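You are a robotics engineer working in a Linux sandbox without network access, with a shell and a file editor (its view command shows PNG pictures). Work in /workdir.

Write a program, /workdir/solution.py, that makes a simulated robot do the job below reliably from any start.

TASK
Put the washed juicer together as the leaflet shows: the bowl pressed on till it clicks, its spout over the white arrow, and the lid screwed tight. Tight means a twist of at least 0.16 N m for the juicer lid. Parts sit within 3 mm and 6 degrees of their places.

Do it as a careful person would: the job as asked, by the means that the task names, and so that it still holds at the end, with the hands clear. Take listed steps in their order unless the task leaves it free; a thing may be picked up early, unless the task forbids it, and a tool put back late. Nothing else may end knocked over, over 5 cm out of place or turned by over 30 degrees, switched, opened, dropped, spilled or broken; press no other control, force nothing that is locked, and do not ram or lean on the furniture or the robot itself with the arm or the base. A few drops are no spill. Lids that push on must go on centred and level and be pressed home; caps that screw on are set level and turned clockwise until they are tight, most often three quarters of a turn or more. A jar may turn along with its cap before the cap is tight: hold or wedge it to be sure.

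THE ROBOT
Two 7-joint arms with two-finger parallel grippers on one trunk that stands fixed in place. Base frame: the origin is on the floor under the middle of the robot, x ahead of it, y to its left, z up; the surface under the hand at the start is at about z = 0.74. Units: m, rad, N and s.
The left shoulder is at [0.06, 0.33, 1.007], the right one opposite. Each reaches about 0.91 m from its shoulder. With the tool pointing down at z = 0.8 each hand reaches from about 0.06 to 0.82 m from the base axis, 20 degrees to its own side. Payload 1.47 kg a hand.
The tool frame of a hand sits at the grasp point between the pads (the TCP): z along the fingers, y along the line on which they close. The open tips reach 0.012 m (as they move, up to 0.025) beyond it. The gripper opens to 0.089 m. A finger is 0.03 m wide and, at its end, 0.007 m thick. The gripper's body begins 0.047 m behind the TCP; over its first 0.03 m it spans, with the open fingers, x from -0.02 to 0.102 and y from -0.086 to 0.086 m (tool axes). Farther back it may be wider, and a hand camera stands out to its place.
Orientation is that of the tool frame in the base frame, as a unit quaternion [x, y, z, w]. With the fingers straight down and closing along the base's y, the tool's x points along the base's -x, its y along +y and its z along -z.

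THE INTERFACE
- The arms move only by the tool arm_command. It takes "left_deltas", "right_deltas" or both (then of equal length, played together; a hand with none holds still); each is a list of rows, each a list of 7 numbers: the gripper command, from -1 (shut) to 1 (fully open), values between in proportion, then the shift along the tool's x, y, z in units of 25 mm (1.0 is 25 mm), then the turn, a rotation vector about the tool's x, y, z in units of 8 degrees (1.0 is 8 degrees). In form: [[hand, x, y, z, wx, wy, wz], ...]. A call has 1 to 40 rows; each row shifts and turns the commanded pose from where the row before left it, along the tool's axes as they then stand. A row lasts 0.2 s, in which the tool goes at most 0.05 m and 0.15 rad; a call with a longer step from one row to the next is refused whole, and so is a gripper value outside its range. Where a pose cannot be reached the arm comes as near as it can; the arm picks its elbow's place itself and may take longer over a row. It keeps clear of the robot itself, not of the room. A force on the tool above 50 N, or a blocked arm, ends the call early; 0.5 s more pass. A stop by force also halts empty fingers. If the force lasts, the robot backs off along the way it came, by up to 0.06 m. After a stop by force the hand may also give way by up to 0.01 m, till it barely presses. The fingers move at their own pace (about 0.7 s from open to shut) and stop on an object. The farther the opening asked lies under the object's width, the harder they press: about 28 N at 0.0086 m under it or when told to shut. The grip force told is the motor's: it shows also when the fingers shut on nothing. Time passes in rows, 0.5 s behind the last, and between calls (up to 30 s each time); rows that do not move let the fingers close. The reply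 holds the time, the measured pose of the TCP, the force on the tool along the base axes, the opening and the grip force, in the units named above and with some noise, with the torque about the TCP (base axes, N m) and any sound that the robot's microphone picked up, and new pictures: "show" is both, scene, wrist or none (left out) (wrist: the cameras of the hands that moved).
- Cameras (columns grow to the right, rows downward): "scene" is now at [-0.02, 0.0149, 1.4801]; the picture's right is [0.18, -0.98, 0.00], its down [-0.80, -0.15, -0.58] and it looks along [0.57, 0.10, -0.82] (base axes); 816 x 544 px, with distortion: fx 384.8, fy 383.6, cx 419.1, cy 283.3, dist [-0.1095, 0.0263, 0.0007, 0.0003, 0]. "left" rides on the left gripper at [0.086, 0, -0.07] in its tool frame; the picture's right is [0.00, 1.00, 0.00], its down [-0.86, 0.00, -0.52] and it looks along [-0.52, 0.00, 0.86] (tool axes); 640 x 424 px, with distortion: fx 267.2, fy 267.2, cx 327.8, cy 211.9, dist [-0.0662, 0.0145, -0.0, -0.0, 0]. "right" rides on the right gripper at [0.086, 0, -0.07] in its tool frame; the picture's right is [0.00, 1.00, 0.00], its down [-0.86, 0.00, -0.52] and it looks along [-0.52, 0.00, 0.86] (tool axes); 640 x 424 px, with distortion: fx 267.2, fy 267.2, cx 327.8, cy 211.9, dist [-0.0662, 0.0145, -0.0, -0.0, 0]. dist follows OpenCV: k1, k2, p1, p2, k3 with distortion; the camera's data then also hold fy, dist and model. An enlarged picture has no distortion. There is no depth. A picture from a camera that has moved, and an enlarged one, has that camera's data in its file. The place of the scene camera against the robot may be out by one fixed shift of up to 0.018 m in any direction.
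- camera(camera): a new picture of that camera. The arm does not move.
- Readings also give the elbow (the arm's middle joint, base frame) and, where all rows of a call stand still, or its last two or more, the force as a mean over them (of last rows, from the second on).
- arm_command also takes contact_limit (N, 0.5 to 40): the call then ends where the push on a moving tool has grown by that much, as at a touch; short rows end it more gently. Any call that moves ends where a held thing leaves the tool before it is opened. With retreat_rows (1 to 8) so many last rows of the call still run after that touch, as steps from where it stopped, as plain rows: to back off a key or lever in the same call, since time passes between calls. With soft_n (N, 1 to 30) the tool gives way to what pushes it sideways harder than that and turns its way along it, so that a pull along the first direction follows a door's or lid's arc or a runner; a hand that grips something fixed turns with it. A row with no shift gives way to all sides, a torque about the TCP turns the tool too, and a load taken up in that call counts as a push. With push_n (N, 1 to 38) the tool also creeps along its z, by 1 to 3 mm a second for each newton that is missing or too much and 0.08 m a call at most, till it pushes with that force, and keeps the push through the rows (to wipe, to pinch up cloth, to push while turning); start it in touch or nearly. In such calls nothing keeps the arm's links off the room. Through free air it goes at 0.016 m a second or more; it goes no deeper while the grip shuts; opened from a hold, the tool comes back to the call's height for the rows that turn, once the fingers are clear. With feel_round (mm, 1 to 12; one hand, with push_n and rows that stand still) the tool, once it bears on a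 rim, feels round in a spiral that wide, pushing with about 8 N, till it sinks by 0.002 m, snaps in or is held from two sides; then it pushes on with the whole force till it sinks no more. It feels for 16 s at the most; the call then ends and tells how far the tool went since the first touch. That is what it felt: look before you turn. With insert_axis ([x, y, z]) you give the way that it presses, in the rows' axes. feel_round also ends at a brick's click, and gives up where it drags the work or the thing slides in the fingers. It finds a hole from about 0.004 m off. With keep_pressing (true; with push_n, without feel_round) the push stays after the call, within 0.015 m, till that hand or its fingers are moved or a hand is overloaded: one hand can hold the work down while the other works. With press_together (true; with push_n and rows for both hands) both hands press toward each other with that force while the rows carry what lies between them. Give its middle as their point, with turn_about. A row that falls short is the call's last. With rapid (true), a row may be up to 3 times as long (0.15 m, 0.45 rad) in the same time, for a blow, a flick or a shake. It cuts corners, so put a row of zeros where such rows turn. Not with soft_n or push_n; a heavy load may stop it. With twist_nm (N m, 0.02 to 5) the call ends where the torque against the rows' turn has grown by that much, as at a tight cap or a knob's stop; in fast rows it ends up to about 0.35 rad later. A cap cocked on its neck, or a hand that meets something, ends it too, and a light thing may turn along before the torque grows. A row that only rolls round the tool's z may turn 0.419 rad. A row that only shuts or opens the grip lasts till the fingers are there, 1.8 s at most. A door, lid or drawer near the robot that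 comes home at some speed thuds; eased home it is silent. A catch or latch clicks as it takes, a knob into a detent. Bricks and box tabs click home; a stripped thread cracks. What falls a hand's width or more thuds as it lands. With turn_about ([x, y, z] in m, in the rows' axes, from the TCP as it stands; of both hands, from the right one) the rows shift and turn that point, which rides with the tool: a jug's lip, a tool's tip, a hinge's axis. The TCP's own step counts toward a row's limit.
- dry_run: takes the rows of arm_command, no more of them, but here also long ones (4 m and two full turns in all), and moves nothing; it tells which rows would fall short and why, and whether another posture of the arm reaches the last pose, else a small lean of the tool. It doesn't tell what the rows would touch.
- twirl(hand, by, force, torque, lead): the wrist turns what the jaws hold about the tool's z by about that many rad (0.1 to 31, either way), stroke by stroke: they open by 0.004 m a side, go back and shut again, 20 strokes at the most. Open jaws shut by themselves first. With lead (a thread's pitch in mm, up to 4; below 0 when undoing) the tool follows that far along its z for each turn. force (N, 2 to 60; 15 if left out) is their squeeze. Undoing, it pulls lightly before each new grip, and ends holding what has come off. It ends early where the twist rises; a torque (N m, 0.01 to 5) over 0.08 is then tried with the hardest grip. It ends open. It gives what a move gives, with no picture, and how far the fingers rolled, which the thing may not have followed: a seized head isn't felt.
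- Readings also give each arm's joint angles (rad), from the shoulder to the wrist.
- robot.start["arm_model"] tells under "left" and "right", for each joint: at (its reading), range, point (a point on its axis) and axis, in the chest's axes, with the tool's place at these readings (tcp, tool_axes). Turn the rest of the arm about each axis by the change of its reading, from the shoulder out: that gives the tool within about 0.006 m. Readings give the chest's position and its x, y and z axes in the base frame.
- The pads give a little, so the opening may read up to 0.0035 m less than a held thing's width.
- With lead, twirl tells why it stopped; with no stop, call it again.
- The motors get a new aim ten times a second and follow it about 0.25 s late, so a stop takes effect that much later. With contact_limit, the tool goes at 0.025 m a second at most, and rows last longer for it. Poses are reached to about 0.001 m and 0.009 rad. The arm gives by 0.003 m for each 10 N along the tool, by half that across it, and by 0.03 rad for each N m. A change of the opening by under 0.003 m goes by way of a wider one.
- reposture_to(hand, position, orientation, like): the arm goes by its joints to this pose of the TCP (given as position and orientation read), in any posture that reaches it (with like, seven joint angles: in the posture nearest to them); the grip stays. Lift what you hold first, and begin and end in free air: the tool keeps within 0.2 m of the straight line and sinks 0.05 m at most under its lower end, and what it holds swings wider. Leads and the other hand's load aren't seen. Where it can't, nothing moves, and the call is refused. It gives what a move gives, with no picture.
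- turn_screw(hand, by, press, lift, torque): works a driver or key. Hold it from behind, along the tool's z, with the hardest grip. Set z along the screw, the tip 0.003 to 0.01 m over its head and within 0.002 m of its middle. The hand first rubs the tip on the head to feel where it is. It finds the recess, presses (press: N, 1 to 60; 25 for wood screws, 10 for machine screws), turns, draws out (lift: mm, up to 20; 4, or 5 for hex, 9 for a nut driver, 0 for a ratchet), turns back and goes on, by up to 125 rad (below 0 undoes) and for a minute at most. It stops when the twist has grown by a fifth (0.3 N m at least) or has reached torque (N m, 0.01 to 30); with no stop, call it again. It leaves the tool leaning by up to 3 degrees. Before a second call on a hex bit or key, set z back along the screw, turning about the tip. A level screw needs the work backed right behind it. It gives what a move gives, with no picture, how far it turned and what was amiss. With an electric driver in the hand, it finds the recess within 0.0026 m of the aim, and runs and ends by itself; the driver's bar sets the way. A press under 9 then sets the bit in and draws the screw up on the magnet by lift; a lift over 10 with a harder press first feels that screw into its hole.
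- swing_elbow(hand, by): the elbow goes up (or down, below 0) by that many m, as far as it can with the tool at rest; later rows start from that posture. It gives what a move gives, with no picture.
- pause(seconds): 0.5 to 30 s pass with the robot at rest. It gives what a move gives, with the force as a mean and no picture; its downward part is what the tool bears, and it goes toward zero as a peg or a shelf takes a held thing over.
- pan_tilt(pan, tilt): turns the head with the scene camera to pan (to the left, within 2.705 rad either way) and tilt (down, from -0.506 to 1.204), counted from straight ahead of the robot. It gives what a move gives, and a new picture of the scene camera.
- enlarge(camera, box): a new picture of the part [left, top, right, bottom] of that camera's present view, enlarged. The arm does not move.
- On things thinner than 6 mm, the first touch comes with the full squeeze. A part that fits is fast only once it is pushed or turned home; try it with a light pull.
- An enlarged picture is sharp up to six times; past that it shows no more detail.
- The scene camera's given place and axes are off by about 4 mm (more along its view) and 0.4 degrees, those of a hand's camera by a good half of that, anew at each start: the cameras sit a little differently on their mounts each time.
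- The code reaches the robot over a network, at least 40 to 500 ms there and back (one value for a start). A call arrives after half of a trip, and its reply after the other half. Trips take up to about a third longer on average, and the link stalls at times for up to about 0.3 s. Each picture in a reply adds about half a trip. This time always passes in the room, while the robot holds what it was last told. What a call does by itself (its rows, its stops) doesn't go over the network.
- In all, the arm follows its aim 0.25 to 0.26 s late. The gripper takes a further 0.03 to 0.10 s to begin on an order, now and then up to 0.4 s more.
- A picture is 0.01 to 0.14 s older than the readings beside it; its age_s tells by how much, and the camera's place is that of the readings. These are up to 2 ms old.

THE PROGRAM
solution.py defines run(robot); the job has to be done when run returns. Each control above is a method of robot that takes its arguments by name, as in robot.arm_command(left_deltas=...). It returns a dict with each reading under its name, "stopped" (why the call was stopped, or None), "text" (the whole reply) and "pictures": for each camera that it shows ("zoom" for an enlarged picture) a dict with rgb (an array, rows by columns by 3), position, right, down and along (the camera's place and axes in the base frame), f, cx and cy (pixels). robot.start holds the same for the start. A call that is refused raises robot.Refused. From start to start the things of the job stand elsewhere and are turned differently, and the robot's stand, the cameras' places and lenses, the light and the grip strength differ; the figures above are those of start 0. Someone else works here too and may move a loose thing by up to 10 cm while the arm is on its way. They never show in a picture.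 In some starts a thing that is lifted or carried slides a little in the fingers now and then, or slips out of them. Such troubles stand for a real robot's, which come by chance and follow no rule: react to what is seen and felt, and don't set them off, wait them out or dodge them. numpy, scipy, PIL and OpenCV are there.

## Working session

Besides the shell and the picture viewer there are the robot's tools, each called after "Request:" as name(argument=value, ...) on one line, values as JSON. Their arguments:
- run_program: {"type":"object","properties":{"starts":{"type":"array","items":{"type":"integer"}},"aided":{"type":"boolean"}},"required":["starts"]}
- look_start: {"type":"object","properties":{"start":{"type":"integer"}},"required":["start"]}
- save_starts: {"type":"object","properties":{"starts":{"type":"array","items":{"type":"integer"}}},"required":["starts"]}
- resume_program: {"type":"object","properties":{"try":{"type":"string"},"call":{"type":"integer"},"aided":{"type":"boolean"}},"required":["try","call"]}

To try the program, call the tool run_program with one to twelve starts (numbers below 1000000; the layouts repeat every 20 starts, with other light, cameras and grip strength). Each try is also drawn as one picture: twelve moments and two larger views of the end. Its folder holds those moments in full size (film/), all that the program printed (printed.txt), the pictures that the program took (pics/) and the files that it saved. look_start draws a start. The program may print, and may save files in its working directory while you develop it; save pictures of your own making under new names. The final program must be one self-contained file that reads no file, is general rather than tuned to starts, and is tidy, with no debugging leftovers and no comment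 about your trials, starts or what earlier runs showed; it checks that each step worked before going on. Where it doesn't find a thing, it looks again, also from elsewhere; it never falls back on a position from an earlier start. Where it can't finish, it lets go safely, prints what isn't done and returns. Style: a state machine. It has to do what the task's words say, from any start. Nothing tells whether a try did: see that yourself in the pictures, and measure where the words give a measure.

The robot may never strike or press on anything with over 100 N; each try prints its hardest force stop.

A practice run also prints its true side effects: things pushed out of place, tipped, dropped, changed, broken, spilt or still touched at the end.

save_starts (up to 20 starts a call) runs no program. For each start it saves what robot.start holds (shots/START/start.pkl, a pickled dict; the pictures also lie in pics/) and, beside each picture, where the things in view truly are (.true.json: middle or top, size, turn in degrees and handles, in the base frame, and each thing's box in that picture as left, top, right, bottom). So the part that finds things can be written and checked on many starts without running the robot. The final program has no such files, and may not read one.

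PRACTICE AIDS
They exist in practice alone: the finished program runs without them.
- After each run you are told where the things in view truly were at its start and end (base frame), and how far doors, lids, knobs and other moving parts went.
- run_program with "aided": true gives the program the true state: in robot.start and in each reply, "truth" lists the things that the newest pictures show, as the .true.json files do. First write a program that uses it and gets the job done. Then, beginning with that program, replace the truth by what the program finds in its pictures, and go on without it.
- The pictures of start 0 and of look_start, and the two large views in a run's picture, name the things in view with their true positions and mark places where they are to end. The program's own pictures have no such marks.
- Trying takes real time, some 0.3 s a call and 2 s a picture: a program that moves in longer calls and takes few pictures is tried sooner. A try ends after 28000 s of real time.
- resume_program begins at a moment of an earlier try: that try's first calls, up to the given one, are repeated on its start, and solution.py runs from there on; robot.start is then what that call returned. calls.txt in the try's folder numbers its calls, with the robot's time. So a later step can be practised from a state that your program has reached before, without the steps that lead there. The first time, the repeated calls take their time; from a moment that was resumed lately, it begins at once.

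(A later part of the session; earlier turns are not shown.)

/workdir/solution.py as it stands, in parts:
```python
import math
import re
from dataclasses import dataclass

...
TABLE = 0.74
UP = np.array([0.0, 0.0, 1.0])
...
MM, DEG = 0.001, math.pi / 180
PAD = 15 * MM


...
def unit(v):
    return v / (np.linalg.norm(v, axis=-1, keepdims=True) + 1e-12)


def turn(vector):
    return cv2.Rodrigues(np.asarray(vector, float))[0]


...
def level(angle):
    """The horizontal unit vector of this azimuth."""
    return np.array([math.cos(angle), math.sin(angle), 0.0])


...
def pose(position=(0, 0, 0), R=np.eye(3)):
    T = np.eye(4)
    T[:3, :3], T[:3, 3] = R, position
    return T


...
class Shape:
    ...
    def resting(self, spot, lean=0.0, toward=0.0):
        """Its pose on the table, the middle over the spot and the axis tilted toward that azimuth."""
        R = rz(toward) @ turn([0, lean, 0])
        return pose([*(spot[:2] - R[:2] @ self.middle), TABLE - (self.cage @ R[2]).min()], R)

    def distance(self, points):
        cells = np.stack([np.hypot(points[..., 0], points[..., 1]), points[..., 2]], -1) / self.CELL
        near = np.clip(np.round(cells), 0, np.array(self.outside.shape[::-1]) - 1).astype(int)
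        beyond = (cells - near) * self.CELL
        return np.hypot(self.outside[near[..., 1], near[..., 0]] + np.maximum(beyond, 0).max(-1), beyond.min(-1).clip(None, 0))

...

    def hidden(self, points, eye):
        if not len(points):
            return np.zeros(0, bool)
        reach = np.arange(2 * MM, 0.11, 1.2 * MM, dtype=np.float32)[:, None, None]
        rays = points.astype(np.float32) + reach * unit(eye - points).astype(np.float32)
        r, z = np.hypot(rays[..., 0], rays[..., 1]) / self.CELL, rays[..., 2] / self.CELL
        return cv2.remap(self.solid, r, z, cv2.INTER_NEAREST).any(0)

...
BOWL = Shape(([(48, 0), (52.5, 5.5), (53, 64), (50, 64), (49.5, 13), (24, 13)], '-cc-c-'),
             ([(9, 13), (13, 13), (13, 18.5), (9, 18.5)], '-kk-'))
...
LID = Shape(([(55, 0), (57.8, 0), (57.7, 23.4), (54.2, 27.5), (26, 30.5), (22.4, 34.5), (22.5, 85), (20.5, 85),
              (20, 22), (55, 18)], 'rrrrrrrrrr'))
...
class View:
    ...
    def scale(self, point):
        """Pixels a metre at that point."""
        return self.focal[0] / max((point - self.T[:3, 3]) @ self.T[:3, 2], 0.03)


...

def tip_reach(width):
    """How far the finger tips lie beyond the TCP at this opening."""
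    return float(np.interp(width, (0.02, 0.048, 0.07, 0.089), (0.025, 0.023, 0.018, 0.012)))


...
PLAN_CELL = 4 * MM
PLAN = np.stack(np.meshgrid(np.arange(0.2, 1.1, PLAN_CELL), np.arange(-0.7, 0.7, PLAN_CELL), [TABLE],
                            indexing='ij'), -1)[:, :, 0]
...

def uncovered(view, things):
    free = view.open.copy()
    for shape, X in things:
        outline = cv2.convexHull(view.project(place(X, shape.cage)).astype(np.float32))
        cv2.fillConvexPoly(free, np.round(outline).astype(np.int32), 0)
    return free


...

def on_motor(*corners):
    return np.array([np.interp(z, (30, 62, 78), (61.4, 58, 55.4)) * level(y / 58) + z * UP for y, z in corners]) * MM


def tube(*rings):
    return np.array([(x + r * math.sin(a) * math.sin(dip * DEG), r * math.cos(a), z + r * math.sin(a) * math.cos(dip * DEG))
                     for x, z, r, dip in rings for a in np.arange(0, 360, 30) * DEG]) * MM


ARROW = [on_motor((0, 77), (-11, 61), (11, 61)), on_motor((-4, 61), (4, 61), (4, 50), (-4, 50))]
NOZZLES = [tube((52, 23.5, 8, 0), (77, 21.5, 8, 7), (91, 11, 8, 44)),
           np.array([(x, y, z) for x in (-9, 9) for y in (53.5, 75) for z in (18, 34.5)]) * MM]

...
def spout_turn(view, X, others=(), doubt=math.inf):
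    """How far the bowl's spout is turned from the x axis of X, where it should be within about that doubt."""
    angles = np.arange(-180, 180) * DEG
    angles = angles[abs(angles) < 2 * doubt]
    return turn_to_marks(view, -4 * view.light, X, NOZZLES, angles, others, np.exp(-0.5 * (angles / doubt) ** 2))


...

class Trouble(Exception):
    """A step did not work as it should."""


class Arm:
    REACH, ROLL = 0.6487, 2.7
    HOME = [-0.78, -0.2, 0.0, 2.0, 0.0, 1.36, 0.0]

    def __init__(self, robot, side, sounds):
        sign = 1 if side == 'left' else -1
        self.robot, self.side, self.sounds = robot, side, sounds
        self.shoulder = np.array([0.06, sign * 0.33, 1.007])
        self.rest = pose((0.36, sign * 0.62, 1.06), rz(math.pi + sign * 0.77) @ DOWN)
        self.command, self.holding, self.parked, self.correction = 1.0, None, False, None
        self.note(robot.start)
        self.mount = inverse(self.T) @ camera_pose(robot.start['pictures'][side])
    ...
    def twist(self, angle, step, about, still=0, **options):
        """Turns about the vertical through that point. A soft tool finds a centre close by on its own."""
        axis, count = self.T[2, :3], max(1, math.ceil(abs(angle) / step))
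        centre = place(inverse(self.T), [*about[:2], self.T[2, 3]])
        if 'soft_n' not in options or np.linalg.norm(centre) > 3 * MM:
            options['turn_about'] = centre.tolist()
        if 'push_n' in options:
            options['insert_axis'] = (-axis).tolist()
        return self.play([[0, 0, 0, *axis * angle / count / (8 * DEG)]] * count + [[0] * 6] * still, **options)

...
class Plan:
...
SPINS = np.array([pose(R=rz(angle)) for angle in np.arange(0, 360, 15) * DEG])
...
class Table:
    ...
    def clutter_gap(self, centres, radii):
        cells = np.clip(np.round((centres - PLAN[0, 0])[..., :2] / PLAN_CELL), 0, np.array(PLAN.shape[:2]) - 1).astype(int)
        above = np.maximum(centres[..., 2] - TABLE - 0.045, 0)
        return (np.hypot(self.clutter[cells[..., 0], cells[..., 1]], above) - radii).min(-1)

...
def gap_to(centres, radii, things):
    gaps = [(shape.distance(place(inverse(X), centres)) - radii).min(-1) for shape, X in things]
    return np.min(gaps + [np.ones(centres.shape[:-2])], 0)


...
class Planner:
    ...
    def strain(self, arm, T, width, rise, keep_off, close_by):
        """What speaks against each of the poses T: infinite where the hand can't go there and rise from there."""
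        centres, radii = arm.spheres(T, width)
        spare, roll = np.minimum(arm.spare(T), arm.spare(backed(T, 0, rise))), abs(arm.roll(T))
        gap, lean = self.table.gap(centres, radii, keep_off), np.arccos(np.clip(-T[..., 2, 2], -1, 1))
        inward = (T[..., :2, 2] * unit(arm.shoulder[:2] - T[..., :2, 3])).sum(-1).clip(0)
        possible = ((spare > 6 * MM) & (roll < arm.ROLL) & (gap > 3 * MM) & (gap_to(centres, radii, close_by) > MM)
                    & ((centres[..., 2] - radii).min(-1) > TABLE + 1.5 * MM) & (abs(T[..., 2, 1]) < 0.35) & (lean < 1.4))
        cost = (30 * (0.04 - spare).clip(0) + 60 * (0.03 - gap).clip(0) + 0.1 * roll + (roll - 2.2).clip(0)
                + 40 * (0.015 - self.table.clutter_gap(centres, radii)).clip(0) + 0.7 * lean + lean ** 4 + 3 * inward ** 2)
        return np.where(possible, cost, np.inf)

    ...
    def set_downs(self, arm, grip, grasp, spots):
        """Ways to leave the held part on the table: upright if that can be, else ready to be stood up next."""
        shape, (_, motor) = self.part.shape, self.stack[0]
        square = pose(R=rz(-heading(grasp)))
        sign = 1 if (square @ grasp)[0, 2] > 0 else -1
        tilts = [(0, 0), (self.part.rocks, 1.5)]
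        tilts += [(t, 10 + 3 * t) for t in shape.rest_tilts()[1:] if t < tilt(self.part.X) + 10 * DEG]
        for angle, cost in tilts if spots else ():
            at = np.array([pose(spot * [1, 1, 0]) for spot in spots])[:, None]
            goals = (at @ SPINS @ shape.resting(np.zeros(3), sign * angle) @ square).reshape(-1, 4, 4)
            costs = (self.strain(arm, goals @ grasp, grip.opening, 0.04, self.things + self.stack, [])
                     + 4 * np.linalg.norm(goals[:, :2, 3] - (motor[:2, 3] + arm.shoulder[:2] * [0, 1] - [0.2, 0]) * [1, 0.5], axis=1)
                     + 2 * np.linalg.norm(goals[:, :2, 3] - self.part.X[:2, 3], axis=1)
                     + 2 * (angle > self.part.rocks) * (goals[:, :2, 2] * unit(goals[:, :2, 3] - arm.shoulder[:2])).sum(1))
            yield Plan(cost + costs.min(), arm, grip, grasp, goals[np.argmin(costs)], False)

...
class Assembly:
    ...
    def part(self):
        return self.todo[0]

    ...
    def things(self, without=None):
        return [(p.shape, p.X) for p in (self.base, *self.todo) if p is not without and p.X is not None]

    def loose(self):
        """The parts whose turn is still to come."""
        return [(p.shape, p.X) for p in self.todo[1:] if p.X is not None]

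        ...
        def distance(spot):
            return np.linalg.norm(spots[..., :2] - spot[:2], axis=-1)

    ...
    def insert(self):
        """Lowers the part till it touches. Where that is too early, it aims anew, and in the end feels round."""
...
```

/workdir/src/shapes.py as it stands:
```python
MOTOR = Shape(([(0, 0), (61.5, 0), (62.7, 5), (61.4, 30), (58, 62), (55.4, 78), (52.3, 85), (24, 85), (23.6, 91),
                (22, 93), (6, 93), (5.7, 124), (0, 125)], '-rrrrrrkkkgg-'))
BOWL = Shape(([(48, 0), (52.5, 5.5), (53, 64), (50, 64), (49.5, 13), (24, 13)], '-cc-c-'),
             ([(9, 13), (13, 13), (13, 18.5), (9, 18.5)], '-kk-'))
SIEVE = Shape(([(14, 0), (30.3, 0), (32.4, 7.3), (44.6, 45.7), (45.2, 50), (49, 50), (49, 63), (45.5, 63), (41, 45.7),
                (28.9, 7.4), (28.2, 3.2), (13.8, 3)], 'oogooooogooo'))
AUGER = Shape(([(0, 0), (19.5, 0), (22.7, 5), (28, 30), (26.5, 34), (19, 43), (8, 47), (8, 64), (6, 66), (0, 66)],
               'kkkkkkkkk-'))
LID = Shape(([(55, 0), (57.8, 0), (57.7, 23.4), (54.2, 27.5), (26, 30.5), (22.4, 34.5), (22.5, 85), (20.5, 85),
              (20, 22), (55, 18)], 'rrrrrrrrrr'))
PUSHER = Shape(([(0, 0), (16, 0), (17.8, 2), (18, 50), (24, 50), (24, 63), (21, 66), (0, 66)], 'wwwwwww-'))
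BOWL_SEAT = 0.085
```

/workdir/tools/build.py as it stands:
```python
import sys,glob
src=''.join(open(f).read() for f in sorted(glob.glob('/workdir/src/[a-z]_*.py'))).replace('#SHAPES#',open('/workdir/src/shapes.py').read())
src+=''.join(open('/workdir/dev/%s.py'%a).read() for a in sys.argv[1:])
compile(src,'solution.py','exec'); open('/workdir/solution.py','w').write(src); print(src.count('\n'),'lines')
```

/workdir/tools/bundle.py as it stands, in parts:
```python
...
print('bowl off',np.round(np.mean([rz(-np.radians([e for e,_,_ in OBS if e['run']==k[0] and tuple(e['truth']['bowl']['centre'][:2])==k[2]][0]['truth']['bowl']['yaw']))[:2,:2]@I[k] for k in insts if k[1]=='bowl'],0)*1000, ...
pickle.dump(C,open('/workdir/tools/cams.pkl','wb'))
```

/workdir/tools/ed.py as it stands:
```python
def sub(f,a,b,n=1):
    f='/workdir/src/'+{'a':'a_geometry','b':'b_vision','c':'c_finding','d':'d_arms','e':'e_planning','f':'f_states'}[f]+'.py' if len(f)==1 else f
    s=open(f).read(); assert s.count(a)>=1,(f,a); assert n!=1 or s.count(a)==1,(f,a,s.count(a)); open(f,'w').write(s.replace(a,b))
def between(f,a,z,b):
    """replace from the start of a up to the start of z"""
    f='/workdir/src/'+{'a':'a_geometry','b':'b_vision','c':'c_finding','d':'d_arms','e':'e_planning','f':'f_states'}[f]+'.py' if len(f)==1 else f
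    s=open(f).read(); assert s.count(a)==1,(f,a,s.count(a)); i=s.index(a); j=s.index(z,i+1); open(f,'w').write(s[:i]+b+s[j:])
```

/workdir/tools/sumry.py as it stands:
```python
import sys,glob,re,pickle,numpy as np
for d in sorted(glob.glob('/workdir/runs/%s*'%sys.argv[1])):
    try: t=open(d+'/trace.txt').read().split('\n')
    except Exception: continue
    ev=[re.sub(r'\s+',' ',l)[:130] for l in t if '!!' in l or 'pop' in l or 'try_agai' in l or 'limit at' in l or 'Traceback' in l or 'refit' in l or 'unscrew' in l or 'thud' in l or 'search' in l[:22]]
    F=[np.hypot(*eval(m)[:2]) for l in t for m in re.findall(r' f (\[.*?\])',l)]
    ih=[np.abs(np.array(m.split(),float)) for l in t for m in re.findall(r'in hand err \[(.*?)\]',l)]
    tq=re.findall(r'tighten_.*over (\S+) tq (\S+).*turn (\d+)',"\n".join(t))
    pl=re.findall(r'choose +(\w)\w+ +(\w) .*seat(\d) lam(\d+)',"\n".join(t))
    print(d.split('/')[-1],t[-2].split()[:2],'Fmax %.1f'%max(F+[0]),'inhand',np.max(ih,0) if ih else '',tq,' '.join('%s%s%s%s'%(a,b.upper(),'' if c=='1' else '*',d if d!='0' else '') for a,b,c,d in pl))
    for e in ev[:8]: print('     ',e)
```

Request:
run_program(starts=[45,41,42,44,46,47,48,49,50,52,53,54], aided=true)

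```text
start 45: the program ran to its end; ended at 339 s after 171 calls; force stops 0; side effects: none; picture: runs/036_start45/film.png
truly, at the start (base frame, m): juicer sieve middle [0.657, -0.291, 0.771], turned -168.0 degrees; juicer auger middle [0.776, -0.072, 0.773], turned -39.0 degrees; juicer pusher middle [0.48, -0.142, 0.773], turned -170.0 degrees; juicer bowl middle [0.688, 0.098, 0.772], turned 174.0 degrees; juicer lid middle [0.511, 0.055, 0.782], turned 82.0 degrees; juicer motor middle [0.62, -0.125, 0.802], turned -90.0 degrees; blue bottle hood middle [0.515, 0.265, 0.762], turned 90.0 degrees
truly, at the end (base frame, m): juicer sieve middle [0.62, -0.124, 0.87], turned -153.0 degrees; juicer auger middle [0.62, -0.125, 0.877], turned -33.0 degrees; juicer pusher middle [0.619, -0.124, 0.947], turned 145.0 degrees; juicer bowl middle [0.598, -0.136, 0.857], turned -91.0 degrees; juicer lid middle [0.62, -0.125, 0.922], turned 61.0 degrees; blue baby bottle middle [0.515, 0.875, 0.8], turned -130.0 degrees; baby bottle caddy middle [0.645, 0.575, 0.76], turned -90.0 degrees; pink baby bottle middle [0.6, 0.875, 0.8], turned 90.0 degrees; mineral cartridge middle [0.655, -0.775, 0.785], turned 90.0 degrees; yellow bottle collar middle [0.505, 0.355, 0.751], turned 90.0 degrees; sediment cartridge middle [0.705, -0.705, 0.785], turned 90.0 degrees
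The juicer is put together.

start 41: the program ran to its end; ended at 297 s after 170 calls; force stops 0; side effects: none; picture: runs/036_start41/film.png
truly, at the start (base frame, m): juicer sieve middle [0.784, -0.091, 0.771], turned 125.0 degrees; juicer auger middle [0.531, -0.04, 0.773], turned 116.0 degrees; juicer pusher middle [0.496, 0.078, 0.773], turned -125.0 degrees; juicer bowl middle [0.732, 0.301, 0.772], turned -86.0 degrees; juicer lid middle [0.551, 0.251, 0.782], turned 72.0 degrees; blue bottle hood middle [0.565, 0.465, 0.762], turned 90.0 degrees; juicer motor middle [0.67, 0.075, 0.802], turned -90.0 degrees
truly, at the end (base frame, m): juicer sieve middle [0.67, 0.076, 0.87], turned 144.0 degrees; juicer pusher middle [0.669, 0.076, 0.947], turned -125.0 degrees; juicer bowl middle [0.648, 0.064, 0.857], turned -90.0 degrees; juicer lid middle [0.67, 0.075, 0.922], turned 63.0 degrees; yellow bottle collar middle [0.555, 0.555, 0.751], turned 90.0 degrees; blue bottle hood middle [0.565, 0.465, 0.762], turned 90.0 degrees; filter seal middle [0.63, -0.715, 0.76], turned 90.0 degrees; blue bottle collar middle [0.645, 0.555, 0.751], turned 90.0 degrees; filter seal middle [0.63, -0.79, 0.76], turned 90.0 degrees; mineral cartridge middle [0.705, -0.575, 0.785], turned 90.0 degrees; pink bottle hood middle [0.655, 0.465, 0.762], turned 90.0 degrees; seal board middle [0.63, -0.79, 0.749], turned -90.0 degrees
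The juicer is put together.

start 42: the program ran to its end; ended at 380 s after 173 calls; force stops 0; side effects: none; picture: runs/036_start42/film.png
truly, at the start (base frame, m): juicer sieve middle [0.695, -0.195, 0.771], turned 19.0 degrees; juicer auger middle [0.524, -0.239, 0.773], turned 32.0 degrees; juicer pusher middle [0.436, -0.135, 0.773], turned -161.0 degrees; juicer bowl middle [0.622, 0.225, 0.772], turned 166.0 degrees; juicer lid middle [0.414, 0.059, 0.782], turned 72.0 degrees; juicer motor middle [0.57, -0.025, 0.802], turned -90.0 degrees
truly, at the end (base frame, m): juicer sieve middle [0.57, -0.025, 0.87], turned 33.0 degrees; juicer auger middle [0.57, -0.025, 0.877], turned 32.0 degrees; juicer pusher middle [0.571, -0.026, 0.947], turned -86.0 degrees; juicer bowl middle [0.549, -0.036, 0.857], turned -90.0 degrees; juicer lid middle [0.57, -0.025, 0.922], turned 27.0 degrees; yellow bottle collar middle [0.455, 0.455, 0.751], turned 90.0 degrees; mineral cartridge middle [0.605, -0.675, 0.785], turned 90.0 degrees; baby bottle caddy middle [0.595, 0.675, 0.76], turned -90.0 degrees; filter seal middle [0.53, -0.815, 0.76], turned 90.0 degrees; blue bottle collar middle [0.545, 0.455, 0.751], turned 90.0 degrees; blue bottle hood middle [0.465, 0.365, 0.762], turned 90.0 degrees; sediment cartridge middle [0.655, -0.605, 0.785], turned 90.0 degrees; pink bottle hood middle [0.555, 0.365, 0.762], turned 90.0 degrees; filter seal middle [0.53, -0.89, 0.76], turned 90.0 degrees; pink bottle collar middle [0.635, 0.455, 0.751], turned 90.0 degrees; blue baby bottle middle [0.465, 0.975, 0.8], turned -130.0 degrees
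The juicer is put together.

start 44: the program ran to its end; ended at 327 s after 189 calls; force stops 0; side effects: none; picture: runs/036_start44/film.png
truly, at the start (base frame, m): juicer sieve middle [0.667, -0.181, 0.771], turned 41.0 degrees; juicer auger middle [0.412, -0.044, 0.773], turned -130.0 degrees; juicer pusher middle [0.413, -0.133, 0.773], turned 89.0 degrees; juicer bowl middle [0.674, 0.175, 0.772], turned -98.0 degrees; juicer lid middle [0.479, 0.134, 0.782], turned -116.0 degrees; juicer motor middle [0.57, -0.025, 0.802], turned -90.0 degrees; blue bottle hood middle [0.465, 0.365, 0.762], turned 90.0 degrees; pink bottle hood middle [0.555, 0.365, 0.762], turned 90.0 degrees
truly, at the end (base frame, m): juicer sieve middle [0.57, -0.025, 0.87], turned 56.0 degrees; juicer pusher middle [0.571, -0.025, 0.947], turned 118.0 degrees; juicer bowl middle [0.549, -0.036, 0.857], turned -90.0 degrees; juicer lid middle [0.57, -0.025, 0.922], turned -116.0 degrees; yellow bottle collar middle [0.455, 0.455, 0.751], turned 90.0 degrees; mineral cartridge middle [0.605, -0.675, 0.785], turned 90.0 degrees; baby bottle caddy middle [0.595, 0.675, 0.76], turned -90.0 degrees; filter seal middle [0.53, -0.815, 0.76], turned 90.0 degrees; blue bottle collar middle [0.545, 0.455, 0.751], turned 90.0 degrees; blue bottle hood middle [0.465, 0.365, 0.762], turned 90.0 degrees; sediment cartridge middle [0.655, -0.605, 0.785], turned 90.0 degrees; pink bottle hood middle [0.555, 0.365, 0.762], turned 90.0 degrees; filter seal middle [0.53, -0.89, 0.76], turned 90.0 degrees; pink bottle collar middle [0.635, 0.455, 0.751], turned 90.0 degrees; blue baby bottle middle [0.465, 0.975, 0.8], turned -130.0 degrees; seal board middle [0.53, -0.89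, 0.749], turned -90.0 degrees
carry: the part slipped out of the fingers
The juicer is put together.

start 46: the program ran to its end; ended at 298 s after 170 calls; force stops 0; side effects: none; picture: runs/036_start46/film.png
truly, at the start (base frame, m): juicer sieve middle [0.693, -0.131, 0.771], turned -23.0 degrees; juicer auger middle [0.479, -0.031, 0.773], turned 4.0 degrees; juicer pusher middle [0.438, 0.072, 0.773], turned -86.0 degrees; juicer bowl middle [0.709, 0.289, 0.772], turned -70.0 degrees; juicer lid middle [0.469, 0.28, 0.782], turned 139.0 degrees; juicer motor middle [0.62, 0.025, 0.802], turned -90.0 degrees; blue bottle hood middle [0.515, 0.415, 0.762], turned 90.0 degrees; pink bottle hood middle [0.605, 0.415, 0.762], turned 90.0 degrees; yellow bottle collar middle [0.505, 0.505, 0.751], turned 90.0 degrees
truly, at the end (base frame, m): juicer sieve middle [0.62, 0.026, 0.87], turned -39.0 degrees; juicer pusher middle [0.619, 0.025, 0.947], turned -71.0 degrees; juicer bowl middle [0.599, 0.014, 0.857], turned -89.0 degrees; juicer lid middle [0.62, 0.025, 0.922], turned 114.0 degrees; yellow bottle collar middle [0.505, 0.505, 0.751], turned 90.0 degrees; blue bottle hood middle [0.515, 0.415, 0.762], turned 90.0 degrees; filter seal middle [0.58, -0.765, 0.76], turned 90.0 degrees; mineral cartridge middle [0.655, -0.625, 0.785], turned 90.0 degrees; blue bottle collar middle [0.595, 0.505, 0.751], turned 90.0 degrees; filter seal middle [0.58, -0.84, 0.76], turned 90.0 degrees; baby bottle caddy middle [0.645, 0.725, 0.76], turned -90.0 degrees; pink bottle hood middle [0.605, 0.415, 0.762], turned 90.0 degrees; seal board middle [0.58, -0.84, 0.749], turned -90.0 degrees; sediment cartridge middle [0.705, -0.555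, 0.785], turned 90.0 degrees
The juicer is put together.

start 47: the program ran to its end; ended at 357 s after 189 calls; force stops 0; side effects: none; picture: runs/036_start47/film.png
truly, at the start (base frame, m): juicer sieve middle [0.625, -0.176, 0.771], turned 44.0 degrees; juicer auger middle [0.406, 0.008, 0.773], turned 43.0 degrees; juicer pusher middle [0.495, -0.214, 0.773], turned 85.0 degrees; juicer bowl middle [0.658, 0.227, 0.772], turned 81.0 degrees; juicer lid middle [0.449, 0.2, 0.782], turned -61.0 degrees; blue bottle hood middle [0.465, 0.365, 0.762], turned 90.0 degrees; pink bottle hood middle [0.555, 0.365, 0.762], turned 90.0 degrees; juicer motor middle [0.57, -0.025, 0.802], turned -90.0 degrees; yellow bottle hood middle [0.645, 0.365, 0.762], turned 90.0 degrees; yellow bottle collar middle [0.455, 0.455, 0.751], turned 90.0 degrees; blue bottle collar middle [0.545, 0.455, 0.751], turned 90.0 degrees
truly, at the end (base frame, m): juicer sieve middle [0.571, -0.025, 0.87], turned 59.0 degrees; juicer pusher middle [0.571, -0.025, 0.947], turned 99.0 degrees; juicer bowl middle [0.549, -0.036, 0.857], turned -90.0 degrees; juicer lid middle [0.57, -0.025, 0.922], turned -73.0 degrees; yellow bottle collar middle [0.455, 0.455, 0.751], turned 90.0 degrees; mineral cartridge middle [0.605, -0.675, 0.785], turned 90.0 degrees; baby bottle caddy middle [0.595, 0.675, 0.76], turned -90.0 degrees; filter seal middle [0.53, -0.815, 0.76], turned 90.0 degrees; blue bottle collar middle [0.545, 0.455, 0.751], turned 90.0 degrees; blue bottle hood middle [0.465, 0.365, 0.762], turned 90.0 degrees; sediment cartridge middle [0.655, -0.605, 0.785], turned 90.0 degrees; pink bottle hood middle [0.555, 0.365, 0.762], turned 90.0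 degrees; filter seal middle [0.53, -0.89, 0.76], turned 90.0 degrees; pink bottle collar middle [0.635, 0.455, 0.751], turned 90.0 degrees; blue baby bottle middle [0.465, 0.975, 0.8], turned -130.0 degrees; seal board middle [0.53, -0.89, 0.749], turned -90.0 degrees
carry: the part slipped out of the fingers
The juicer is put together.

start 48: the program ran to its end; ended at 393 s after 208 calls; force stops 0; side effects: none; picture: runs/036_start48/film.png
truly, at the start (base frame, m): juicer sieve middle [0.724, -0.131, 0.771], turned -138.0 degrees; juicer auger middle [0.486, 0.028, 0.773], turned -110.0 degrees; juicer pusher middle [0.513, -0.194, 0.773], turned 114.0 degrees; juicer bowl middle [0.698, 0.261, 0.772], turned -30.0 degrees; juicer lid middle [0.525, 0.228, 0.782], turned 93.0 degrees; juicer motor middle [0.62, 0.025, 0.802], turned -90.0 degrees; blue bottle hood middle [0.515, 0.415, 0.762], turned 90.0 degrees; pink bottle hood middle [0.605, 0.415, 0.762], turned 90.0 degrees; yellow bottle collar middle [0.505, 0.505, 0.751], turned 90.0 degrees
truly, at the end (base frame, m): juicer sieve middle [0.621, 0.025, 0.87], turned -91.0 degrees; juicer pusher middle [0.619, 0.024, 0.947], turned 136.0 degrees; juicer bowl middle [0.599, 0.014, 0.857], turned -90.0 degrees; juicer lid middle [0.62, 0.025, 0.922], turned 49.0 degrees; yellow bottle collar middle [0.505, 0.505, 0.751], turned 90.0 degrees; blue bottle hood middle [0.515, 0.415, 0.762], turned 90.0 degrees; filter seal middle [0.58, -0.765, 0.76], turned 90.0 degrees; mineral cartridge middle [0.655, -0.625, 0.785], turned 90.0 degrees; blue bottle collar middle [0.595, 0.505, 0.751], turned 90.0 degrees; filter seal middle [0.58, -0.84, 0.76], turned 90.0 degrees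; pink bottle hood middle [0.605, 0.415, 0.762], turned 90.0 degrees; baby bottle caddy middle [0.645, 0.725, 0.76], turned -90.0 degrees; seal board middle [0.58, -0.84, 0.749], turned -90.0 degrees; sediment cartridge middle [0.705, -0.555, 0.785], turned 90.0 degrees
carry: the part slipped out of the fingers
carry: the part slipped out of the fingers
The juicer is put together.

start 49: the program ran to its end; ended at 367 s after 172 calls; force stops 0; side effects: none; picture: runs/036_start49/film.png
truly, at the start (base frame, m): juicer sieve middle [0.706, -0.227, 0.771], turned -85.0 degrees; juicer auger middle [0.471, -0.232, 0.773], turned 14.0 degrees; juicer pusher middle [0.6, -0.243, 0.773], turned 114.0 degrees; juicer bowl middle [0.673, 0.127, 0.772], turned 75.0 degrees; juicer lid middle [0.444, 0.061, 0.782], turned -139.0 degrees; blue bottle hood middle [0.515, 0.315, 0.762], turned 90.0 degrees; juicer motor middle [0.62, -0.075, 0.802], turned -90.0 degrees; pink bottle hood middle [0.605, 0.315, 0.762], turned 90.0 degrees
truly, at the end (base frame, m): juicer sieve middle [0.62, -0.074, 0.87], turned -72.0 degrees; juicer auger middle [0.62, -0.075, 0.877], turned 33.0 degrees; juicer pusher middle [0.62, -0.074, 0.947], turned 114.0 degrees; juicer bowl middle [0.599, -0.086, 0.857], turned -89.0 degrees; juicer lid middle [0.62, -0.075, 0.922], turned -153.0 degrees; yellow bottle collar middle [0.505, 0.405, 0.751], turned 90.0 degrees; mineral cartridge middle [0.655, -0.725, 0.785], turned 90.0 degrees; baby bottle caddy middle [0.645, 0.625, 0.76], turned -90.0 degrees; blue baby bottle middle [0.515, 0.925, 0.8], turned -130.0 degrees; sediment cartridge middle [0.705, -0.655, 0.785], turned 90.0 degrees; blue bottle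 collar middle [0.595, 0.405, 0.751], turned 90.0 degrees; filter seal middle [0.58, -0.865, 0.76], turned 90.0 degrees
The juicer is put together.

start 50: the program ran to its end; ended at 314 s after 169 calls; force stops 0; side effects: none; picture: runs/036_start50/film.png
truly, at the start (base frame, m): juicer sieve middle [0.674, -0.123, 0.771], turned 60.0 degrees; juicer auger middle [0.532, -0.122, 0.773], turned -97.0 degrees; juicer pusher middle [0.547, -0.196, 0.773], turned 83.0 degrees; juicer bowl middle [0.655, 0.212, 0.772], turned 11.0 degrees; juicer lid middle [0.453, 0.048, 0.782], turned 108.0 degrees; juicer motor middle [0.62, 0.025, 0.802], turned -90.0 degrees
truly, at the end (base frame, m): juicer sieve middle [0.62, 0.026, 0.87], turned 44.0 degrees; juicer pusher middle [0.62, 0.024, 0.947], turned 98.0 degrees; juicer bowl middle [0.599, 0.014, 0.857], turned -90.0 degrees; juicer lid middle [0.62, 0.025, 0.922], turned 143.0 degrees; yellow bottle collar middle [0.505, 0.505, 0.751], turned 90.0 degrees; blue bottle hood middle [0.515, 0.415, 0.762], turned 90.0 degrees; filter seal middle [0.58, -0.765, 0.76], turned 90.0 degrees; mineral cartridge middle [0.655, -0.625, 0.785], turned 90.0 degrees; blue bottle collar middle [0.595, 0.505, 0.751], turned 90.0 degrees; filter seal middle [0.58, -0.84, 0.76], turned 90.0 degrees; baby bottle caddy middle [0.645, 0.725, 0.76], turned -90.0 degrees; pink bottle hood middle [0.605, 0.415, 0.762], turned 90.0 degrees; seal board middle [0.58, -0.84, 0.749], turned -90.0 degrees; sediment cartridge middle [0.705, -0.555, 0.785], turned 90.0 degrees
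The juicer is put together.

start 52: the program ran to its end; ended at 337 s after 168 calls; force stops 0; side effects: none; picture: runs/036_start52/film.png
truly, at the start (base frame, m): juicer sieve middle [0.685, -0.149, 0.771], turned -51.0 degrees; juicer auger middle [0.512, -0.168, 0.773], turned 129.0 degrees; juicer pusher middle [0.498, -0.052, 0.773], turned 42.0 degrees; juicer bowl middle [0.722, 0.173, 0.772], turned -93.0 degrees; juicer lid middle [0.51, 0.182, 0.782], turned 165.0 degrees; juicer motor middle [0.62, 0.025, 0.802], turned -90.0 degrees; blue bottle hood middle [0.515, 0.415, 0.762], turned 90.0 degrees; pink bottle hood middle [0.605, 0.415, 0.762], turned 90.0 degrees
truly, at the end (base frame, m): juicer sieve middle [0.62, 0.025, 0.87], turned -66.0 degrees; juicer pusher middle [0.619, 0.025, 0.947], turned 162.0 degrees; juicer bowl middle [0.599, 0.014, 0.857], turned -89.0 degrees; juicer lid middle [0.62, 0.025, 0.922], turned 158.0 degrees; yellow bottle collar middle [0.505, 0.505, 0.751], turned 90.0 degrees; blue bottle hood middle [0.515, 0.415, 0.762], turned 90.0 degrees; filter seal middle [0.58, -0.765, 0.76], turned 90.0 degrees; mineral cartridge middle [0.655, -0.625, 0.785], turned 90.0 degrees; blue bottle collar middle [0.595, 0.505, 0.751], turned 90.0 degrees; filter seal middle [0.58, -0.84, 0.76], turned 90.0 degrees; baby bottle caddy middle [0.645, 0.725, 0.76], turned -90.0 degrees; pink bottle hood middle [0.605, 0.415, 0.762], turned 90.0 degrees; seal board middle [0.58, -0.84, 0.749], turned -90.0 degrees; sediment cartridge middle [0.705, -0.555, 0.785], turned 90.0 degrees
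The juicer is put together.

start 53: the program ran to its end; ended at 358 s after 169 calls; force stops 0; side effects: none; picture: runs/036_start53/film.png
truly, at the start (base frame, m): juicer sieve middle [0.726, -0.136, 0.771], turned -161.0 degrees; juicer auger middle [0.74, 0.086, 0.773], turned 157.0 degrees; juicer pusher middle [0.561, -0.143, 0.773], turned -19.0 degrees; juicer bowl middle [0.544, 0.252, 0.772], turned 111.0 degrees; juicer lid middle [0.436, -0.069, 0.782], turned -35.0 degrees
truly, at the end (base frame, m): juicer sieve middle [0.62, 0.025, 0.87], turned -145.0 degrees; juicer pusher middle [0.621, 0.025, 0.947], turned 11.0 degrees; juicer bowl middle [0.599, 0.014, 0.857], turned -91.0 degrees; juicer lid middle [0.62, 0.025, 0.922], turned -12.0 degrees; yellow bottle collar middle [0.505, 0.505, 0.751], turned 90.0 degrees; blue bottle hood middle [0.515, 0.415, 0.762], turned 90.0 degrees; filter seal middle [0.58, -0.765, 0.76], turned 90.0 degrees; mineral cartridge middle [0.655, -0.625, 0.785], turned 90.0 degrees; blue bottle collar middle [0.595, 0.505, 0.751], turned 90.0 degrees; filter seal middle [0.58, -0.84, 0.76], turned 90.0 degrees; pink bottle hood middle [0.605, 0.415, 0.762], turned 90.0 degrees; baby bottle caddy middle [0.645, 0.725, 0.76], turned -90.0 degrees; seal board middle [0.58, -0.84, 0.749], turned -90.0 degrees; sediment cartridge middle [0.705, -0.555, 0.785], turned 90.0 degrees
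The juicer is put together.

start 54: the program ran to its end; ended at 434 s after 222 calls; force stops 0; side effects: none; picture: runs/036_start54/film.png
truly, at the start (base frame, m): juicer sieve middle [0.7, -0.126, 0.771], turned 95.0 degrees; juicer auger middle [0.448, -0.184, 0.773], turned -107.0 degrees; juicer pusher middle [0.703, -0.226, 0.773], turned -114.0 degrees; juicer bowl middle [0.661, 0.148, 0.772], turned 7.0 degrees; juicer lid middle [0.486, 0.128, 0.782], turned -37.0 degrees; blue bottle hood middle [0.465, 0.315, 0.762], turned 90.0 degrees; juicer motor middle [0.57, -0.075, 0.802], turned -90.0 degrees; pink bottle hood middle [0.555, 0.315, 0.762], turned 90.0 degrees
truly, at the end (base frame, m): juicer sieve middle [0.57, -0.074, 0.87], turned 110.0 degrees; juicer auger middle [0.57, -0.075, 0.877], turned -86.0 degrees; juicer pusher middle [0.569, -0.075, 0.947], turned 84.0 degrees; juicer bowl middle [0.549, -0.086, 0.857], turned -90.0 degrees; juicer lid middle [0.57, -0.075, 0.922], turned -101.0 degrees; mineral cartridge middle [0.605, -0.725, 0.785], turned 90.0 degrees; baby bottle caddy middle [0.595, 0.625, 0.76], turned -90.0 degrees; yellow bottle collar middle [0.455, 0.405, 0.751], turned 90.0 degrees; sediment cartridge middle [0.655, -0.655, 0.785], turned 90.0 degrees; blue baby bottle middle [0.465, 0.925, 0.8], turned -130.0 degrees; blue bottle collar middle [0.545, 0.405, 0.751], turned 90.0 degrees; filter seal middle [0.53, -0.865, 0.76], turned 90.0 degrees; blue bottle hood middle [0.465, 0.315, 0.762], turned 90.0 degrees
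carry: the part slipped out of the fingers
carry: the part slipped out of the fingers
The juicer is put together.
```

```bash
cd /workdir; python3 tools/sumry.py 036 | cut -c1-200; python3 tools/build.py; awk 'length>120{print FILENAME": "FNR": "$0}' src/*.py
cat > tools/lint.py <<'E'
import ast,collections,re
s=open('/workdir/solution.py').read(); t=ast.parse(s); words=collections.Counter(re.findall(r'[A-Za-z_]\w*',s))
for n in ast.walk(t):
    if isinstance(n,(ast.FunctionDef,ast.ClassDef)) and words[n.name]<2: print('unused def',n.name)
    if isinstance(n,ast.Attribute) and isinstance(n.ctx,ast.Store) and len(re.findall(r'\.'+n.attr+r'\b',s))<2: print('unused attr',n.attr)
    if isinstance(n,ast.FunctionDef):
        st={x.id for x in ast.walk(n) if isinstance(x,ast.Name) and isinstance(x.ctx,ast.Store)}|{a.arg for a in n.args.args}
        ld={x.id for x in ast.walk(n) if isinstance(x,ast.Name) and isinstance(x.ctx,ast.Load)}
        for v in st-ld-{'_','self'}: print('unused local',n.name,v)
for n in t.body:
    if isinstance(n,ast.Assign):
        for x in ast.walk(n.targets[0]):
            if isinstance(x,ast.Name) and words[x.id]<2: print('unused const',x.id)
print('long',[i+1 for i,l in enumerate(s.split('\n')) if len(l)>120])
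E
python3 tools/lint.py
```

```text
036_start41 ['170', '297.4'] Fmax 1.4 inhand [1.  0.8 0.8] [('-1.0', '0.30', '341')] bL sR15 aL10 lL pL10
036_start42 ['173', '379.7'] Fmax 1.2 inhand [1.2 0.9 0.8] [('-1.9', '0.47', '341')] bL sR aR lR pR
036_start44 ['189', '326.9'] Fmax 3.0 inhand [1.3 0.6 0.4] [('-2.8', '0.28', '346')] bL sR aL lR lL pR
      116 195.3 !! carry Trouble('the part slipped out of the fingers')
036_start45 ['171', '339.2'] Fmax 3.1 inhand [1.1 0.9 1.1] [('-4.1', '0.28', '345')] bR10 sR aR20 lR pR10
036_start46 ['170', '298.1'] Fmax 1.1 inhand [1.8 1.2 1. ] [('-1.8', '0.30', '341')] bL sR aL lL pL10
036_start47 ['189', '357.4'] Fmax 1.4 inhand [1.2 0.8 0.7] [('-1.2', '0.31', '346')] bL sR aR aR lL pR
       89 169.0 !! carry Trouble('the part slipped out of the fingers')
036_start48 ['208', '393.2'] Fmax 1.8 inhand [1.5 0.9 1.1] [('-1.0', '0.30', '342')] bL sR sR aR10 lL lL pL10
       64 125.8 !! carry Trouble('the part slipped out of the fingers')
      135 251.6 !! carry Trouble('the part slipped out of the fingers')
036_start49 ['172', '366.9'] Fmax 1.5 inhand [0.8 1.1 0.9] [('-0.4', '0.28', '346')] bL sR aR lR pR
036_start50 ['169', '313.6'] Fmax 0.7 inhand [0.9 1.7 0.7] [('-0.7', '0.28', '341')] bL sR aL lL pL10
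036_start52 ['168', '336.9'] Fmax 0.9 inhand [1.3 1.3 0.7] [('0.6', '0.29', '345')] bL sR aL lL pL10
036_start53 ['169', '357.8'] Fmax 1.7 inhand [1.  1.1 1.1] [('0.6', '0.29', '344')] bL sR aL10 lL pL10
036_start54 ['222', '433.6'] Fmax 1.8 inhand [1.2 1.3 0.8] [('-1.8', '0.29', '344')] bL sR aR lR lR lR pR pR30
      123 230.9 !! carry Trouble('the part slipped out of the fingers')
      187 363.4 !! carry Trouble('the part slipped out of the fingers')
      199 387.3 search pusher r at [ 483 -341 762] t85 err [-2.2 -0.1 0.8] t84 (6.8s)
1558 lines
src/b_vision.py: 45:         return np.hypot(self.outside[near[..., 1], near[..., 0]] + np.maximum(beyond, 0).max(-1), beyond.min(-1).clip(None, 0))
src/c_finding.py: 89:     return np.array([(x + r * math.sin(a) * math.sin(dip * DEG), r * math.cos(a), z + r * math.sin(a) * math.cos(dip * DEG))
src/d_arms.py: 75:             rows += [[*turn(-spin * i / count) @ shift / count / 0.025, *spin / count / (8 * DEG)] for i in range(count)]
src/d_arms.py: 172:             hand += [(0, s * 0.025, -0.075, 0.03), (0, s * 0.015, -0.11, 0.04), (0, s * (0.05 + half / 2), -0.07, 0.016),
src/e_planning.py: 105:         cells = np.clip(np.round((centres - PLAN[0, 0])[..., :2] / PLAN_CELL), 0, np.array(PLAN.shape[:2]) - 1).astype(int)
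src/e_planning.py: 145:                     & ((centres[..., 2] - radii).min(-1) > TABLE + 1.5 * MM) & (abs(T[..., 2, 1]) < 0.35) & (lean < 1.4))
src/e_planning.py: 147:                 + 40 * (0.015 - self.table.clutter_gap(centres, radii)).clip(0) + 0.7 * lean + lean ** 4 + 3 * inward ** 2)
src/e_planning.py: 199:                      + 4 * np.linalg.norm(goals[:, :2, 3] - (motor[:2, 3] + arm.shoulder[:2] * [0, 1] - [0.2, 0]) * [1, 0.5], axis=1)
src/e_planning.py: 201:                      + 2 * (angle > self.part.rocks) * (goals[:, :2, 2] * unit(goals[:, :2, 3] - arm.shoulder[:2])).sum(1))
src/f_states.py: 110:             angle, seen = spout_turn(view, X, self.loose(), 30 * DEG if stayed else math.inf) if shape is BOWL else (0, 1)
long [147, 528, 669, 766, 879, 919, 921, 973, 975, 1135]
```

```bash
cd /workdir; cat > /tmp/e6.py <<'E'
import sys; sys.path.insert(0,'/workdir/tools')
from ed import *
sub('a','import math\nimport re\n','''"""Puts the juicer together: bowl, sieve, auger, lid and pusher go onto the motor in the leaflet's order.

Every part is a body of revolution whose outline is fitted to the pictures. A planner picks the hand, the grasp and
the way; the state machine Assembly fetches each part, lines it up by sight, seats it by touch and checks the result.
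Poses are 4 x 4 matrices in the base frame: T is a tool's, X a part's, with its origin in the middle of its foot.
"""
import math
import re
''')
sub('a','PAD = 15 * MM\n','PAD = 15 * MM                   # from the TCP along the fingers to the middle of the shut pads\n')
sub('b','''        return np.hypot(self.outside[near[..., 1], near[..., 0]] + np.maximum(beyond, 0).max(-1), beyond.min(-1).clip(None, 0))
''','''        over, under = beyond.max(-1).clip(0), beyond.min(-1).clip(None, 0)
        return np.hypot(self.outside[near[..., 1], near[..., 0]] + over, under)
''')
sub('b','''    def distance(self, points):
''','''    def distance(self, points):
        """How far points, given in the body's frame, lie outside it."""
''')
sub('b','''    def hidden(self, points, eye):
''','''    def hidden(self, points, eye):
        """Which of the points the body hides from the eye; both are given in its frame."""
''')
sub('b','''def tip_reach(width):
    """How far the finger tips lie beyond the TCP at this opening."""
    return float(np.interp(width, (0.02, 0.048, 0.07, 0.089), (0.025, 0.023, 0.018, 0.012)))
''','''def tip_reach(width):
    """How far the finger tips lie beyond the TCP at this opening."""
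    return float(np.interp(width, (0.02, 0.048, 0.07, 0.089), (0.025, 0.023, 0.018, 0.012)))
''')
between('c','def on_motor(','ARROW = ','''def on_motor(*corners):
    """Points on the motor's side, from (sideways, height) in mm."""
    return np.array([np.interp(z, (30, 62, 78), (61.4, 58, 55.4)) * level(y / 58) + z * UP for y, z in corners]) * MM


def tube(*rings):
    """Points round a bent tube, from rings of (x, z, radius) in mm and the dip of its course in degrees."""
    circle = np.array([(0, math.cos(a), math.sin(a)) for a in np.arange(0, 360, 30) * DEG])
    return np.vstack([(x, 0, z) + r * circle @ turn([0, dip * DEG, 0]).T for x, z, r, dip in rings]) * MM


''')
sub('c','''def uncovered(view, things):
''','''def uncovered(view, things):
    """A mask of the pixels that show neither the hand nor one of the things."""
''')
sub('d','''            rows += [[*turn(-spin * i / count) @ shift / count / 0.025, *spin / count / (8 * DEG)] for i in range(count)]
''','''            shift, spin = shift / count, spin / count
            rows += [[*turn(-spin * i) @ shift / ROW_SHIFT, *spin / ROW_TURN] for i in range(count)]
''')
sub('d','*axis * angle / count / (8 * DEG)','*axis * angle / count / ROW_TURN')
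sub('d','''class Trouble(Exception):''','''ROW_SHIFT, ROW_TURN = 25 * MM, 8 * DEG


class Trouble(Exception):''')
sub('d','''class Arm:
    REACH''','''class Arm:
    """One arm with its hand and camera: what it can reach, and the moves that the states ask of it."""

    REACH''')
sub('d','''            hand += [(0, s * 0.025, -0.075, 0.03), (0, s * 0.015, -0.11, 0.04), (0, s * (0.05 + half / 2), -0.07, 0.016),
                     (0, s * (half + 0.026), -0.045, 0.018), (0, s * (half + 0.014), -0.02, 0.017)]
''','''            hand += [(0, s * y, z, r) for y, z, r in (
                (0.025, -0.075, 0.03), (0.015, -0.11, 0.04), (0.05 + half / 2, -0.07, 0.016),
                (half + 0.026, -0.045, 0.018), (half + 0.014, -0.02, 0.017))]
''')
sub('e','''        cells = np.clip(np.round((centres - PLAN[0, 0])[..., :2] / PLAN_CELL), 0, np.array(PLAN.shape[:2]) - 1).astype(int)
''','''        cells = np.round((centres - PLAN[0, 0])[..., :2] / PLAN_CELL).astype(int)
        cells = np.clip(cells, 0, np.array(PLAN.shape[:2]) - 1)
''')
between('e','        possible = ((spare','        return np.where(possible','''        lowest, clutter = (centres[..., 2] - radii).min(-1), self.table.clutter_gap(centres, radii)
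        possible = ((spare > 6 * MM) & (roll < arm.ROLL) & (lean < 1.4) & (abs(T[..., 2, 1]) < 0.35)
                    & (gap > 3 * MM) & (gap_to(centres, radii, close_by) > MM) & (lowest > TABLE + 1.5 * MM))
        cost = (30 * (0.04 - spare).clip(0) + 60 * (0.03 - gap).clip(0) + 40 * (0.015 - clutter).clip(0)
                + 0.1 * roll + (roll - 2.2).clip(0) + 0.7 * lean + lean ** 4 + 3 * inward ** 2)
''')
between('e','        for angle, cost in tilts if spots','            yield Plan(cost + costs.min()','''        handy = np.array([motor[0, 3] - 0.2, (motor[1, 3] + arm.shoulder[1]) / 2])
        for angle, cost in tilts if spots else ():
            at = np.array([pose(spot * [1, 1, 0]) for spot in spots])[:, None]
            goals = (at @ SPINS @ shape.resting(np.zeros(3), sign * angle) @ square).reshape(-1, 4, 4)
            xy = goals[:, :2, 3]
            points_away = (goals[:, :2, 2] * unit(xy - arm.shoulder[:2])).sum(1) * (angle > self.part.rocks)
            costs = (self.strain(arm, goals @ grasp, grip.opening, 0.04, self.things + self.stack, []) + 2 * points_away
                     + 4 * np.linalg.norm(xy - handy, axis=1) + 2 * np.linalg.norm(xy - self.part.X[:2, 3], axis=1))
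''')
sub('f','''            angle, seen = spout_turn(view, X, self.loose(), 30 * DEG if stayed else math.inf) if shape is BOWL else (0, 1)
''','''            angle, seen = 0.0, 1.0
            if shape is BOWL:
                angle, seen = spout_turn(view, X, self.loose(), 30 * DEG if stayed else math.inf)
''')
E
cp solution.py /tmp/old_solution.py; python3 /tmp/e6.py; python3 tools/build.py; python3 tools/lint.py
python3 - <<'E'
import importlib.util,numpy as np
def ld(p,n):
    s=importlib.util.spec_from_file_location(n,p); m=importlib.util.module_from_spec(s); import sys; sys.modules[n]=m; s.loader.exec_module(m); return m
a=ld('/tmp/old_solution.py','a'); b=ld('/workdir/solution.py','b')
print(abs(a.NOZZLES[0]-b.NOZZLES[0]).max())
P=np.random.default_rng(0).uniform(-.3,.4,(500,3)); print(abs(a.LID.distance(P)-b.LID.distance(P)).max())
E
grep -n -B3 -A3 "BOWL_SEAT = " solution.py; grep -n -B4 "^# ----" solution.py | grep -v "^--" | cut -c1-60 | head -50
```

```text
1582 lines
long []
0.0
0.0
228-LID = Shape(([(55, 0), (57.8, 0), (57.7, 23.4), (54.2, 27.5), (26, 30.5), (22.4, 34.5), (22.5, 85), (20.5, 85),
229-              (20, 22), (55, 18)], 'rrrrrrrrrr'))
230-PUSHER = Shape(([(0, 0), (16, 0), (17.8, 2), (18, 50), (24, 50), (24, 63), (21, 66), (0, 66)], 'wwwwwww-'))
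231:BOWL_SEAT = 0.085
232-
233-# ---------------------------------------------------------------- pictures
234-
19-MM, DEG = 0.001, math.pi / 180
20-PAD = 15 * MM                   # from the TCP along the 
21-
22-
23:# -------------------------------------------------------
105-    ends = np.outer([0, shape.height], UP)
106-    return float(np.linalg.norm(place(A, ends) - place(B
107-
108-
109:# ------------------------------------------------------
229-              (20, 22), (55, 18)], 'rrrrrrrrrr'))
230-PUSHER = Shape(([(0, 0), (16, 0), (17.8, 2), (18, 50), (
231-BOWL_SEAT = 0.085
232-
233:# ------------------------------------------------------
319-        """Pixels a metre at that point."""
320-        return self.focal[0] / max((point - self.T[:3, 3
321-
322-
323:# ------------------------------------------------------
445-    """How far the finger tips lie beyond the TCP at thi
446-    return float(np.interp(width, (0.02, 0.048, 0.07, 0.
447-
448-
449:# ------------------------------------------------------
603-        guess = guess + np.linalg.solve(normal, right)
604-    return correction, motor, min(judged(view, MOTOR, mo
605-
606-
607:# ------------------------------------------------------
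790-        forearm = wrist + np.arange(0, 0.4, 0.12)[:, Non
791-        return np.concatenate([place(T, hand[:, :3]), fo
792-
793-
794:# ------------------------------------------------------
1044-def cheapest(plans, count):
1045-    return sorted((plan for plan in plans if math.isfin
1046-
1047-
1048:# -----------------------------------------------------
```

```bash
cd /workdir; grep -n "\.scale\b" solution.py | head -3; python3 - <<'E'
import sys; sys.path.insert(0,'/workdir/tools')
from ed import *
s=open('/workdir/solution.py').read()
if '.scale(' not in s: between('b','\n    def scale(self','\n\n# ------','')
E
python3 tools/build.py; sed -n 310,322p solution.py
```

```text
1578 lines
        xy = np.clip(local[..., :2] / np.maximum(local[..., 2:], 1e-3), -3, 3)
        x, y = xy[..., 0], xy[..., 1]
        k1, k2, p1, p2, k3 = self.distortion
        r2 = x * x + y * y
        k = 1 + r2 * (k1 + r2 * (k2 + r2 * k3))
        return self.centre + self.focal * np.stack([x * k + 2 * p1 * x * y + p2 * (r2 + 2 * x * x),
                                                    y * k + 2 * p2 * x * y + p1 * (r2 + 2 * y * y)], -1)


# ---------------------------------------------------------------- fitting shapes to pictures

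@dataclass
class Match:
```

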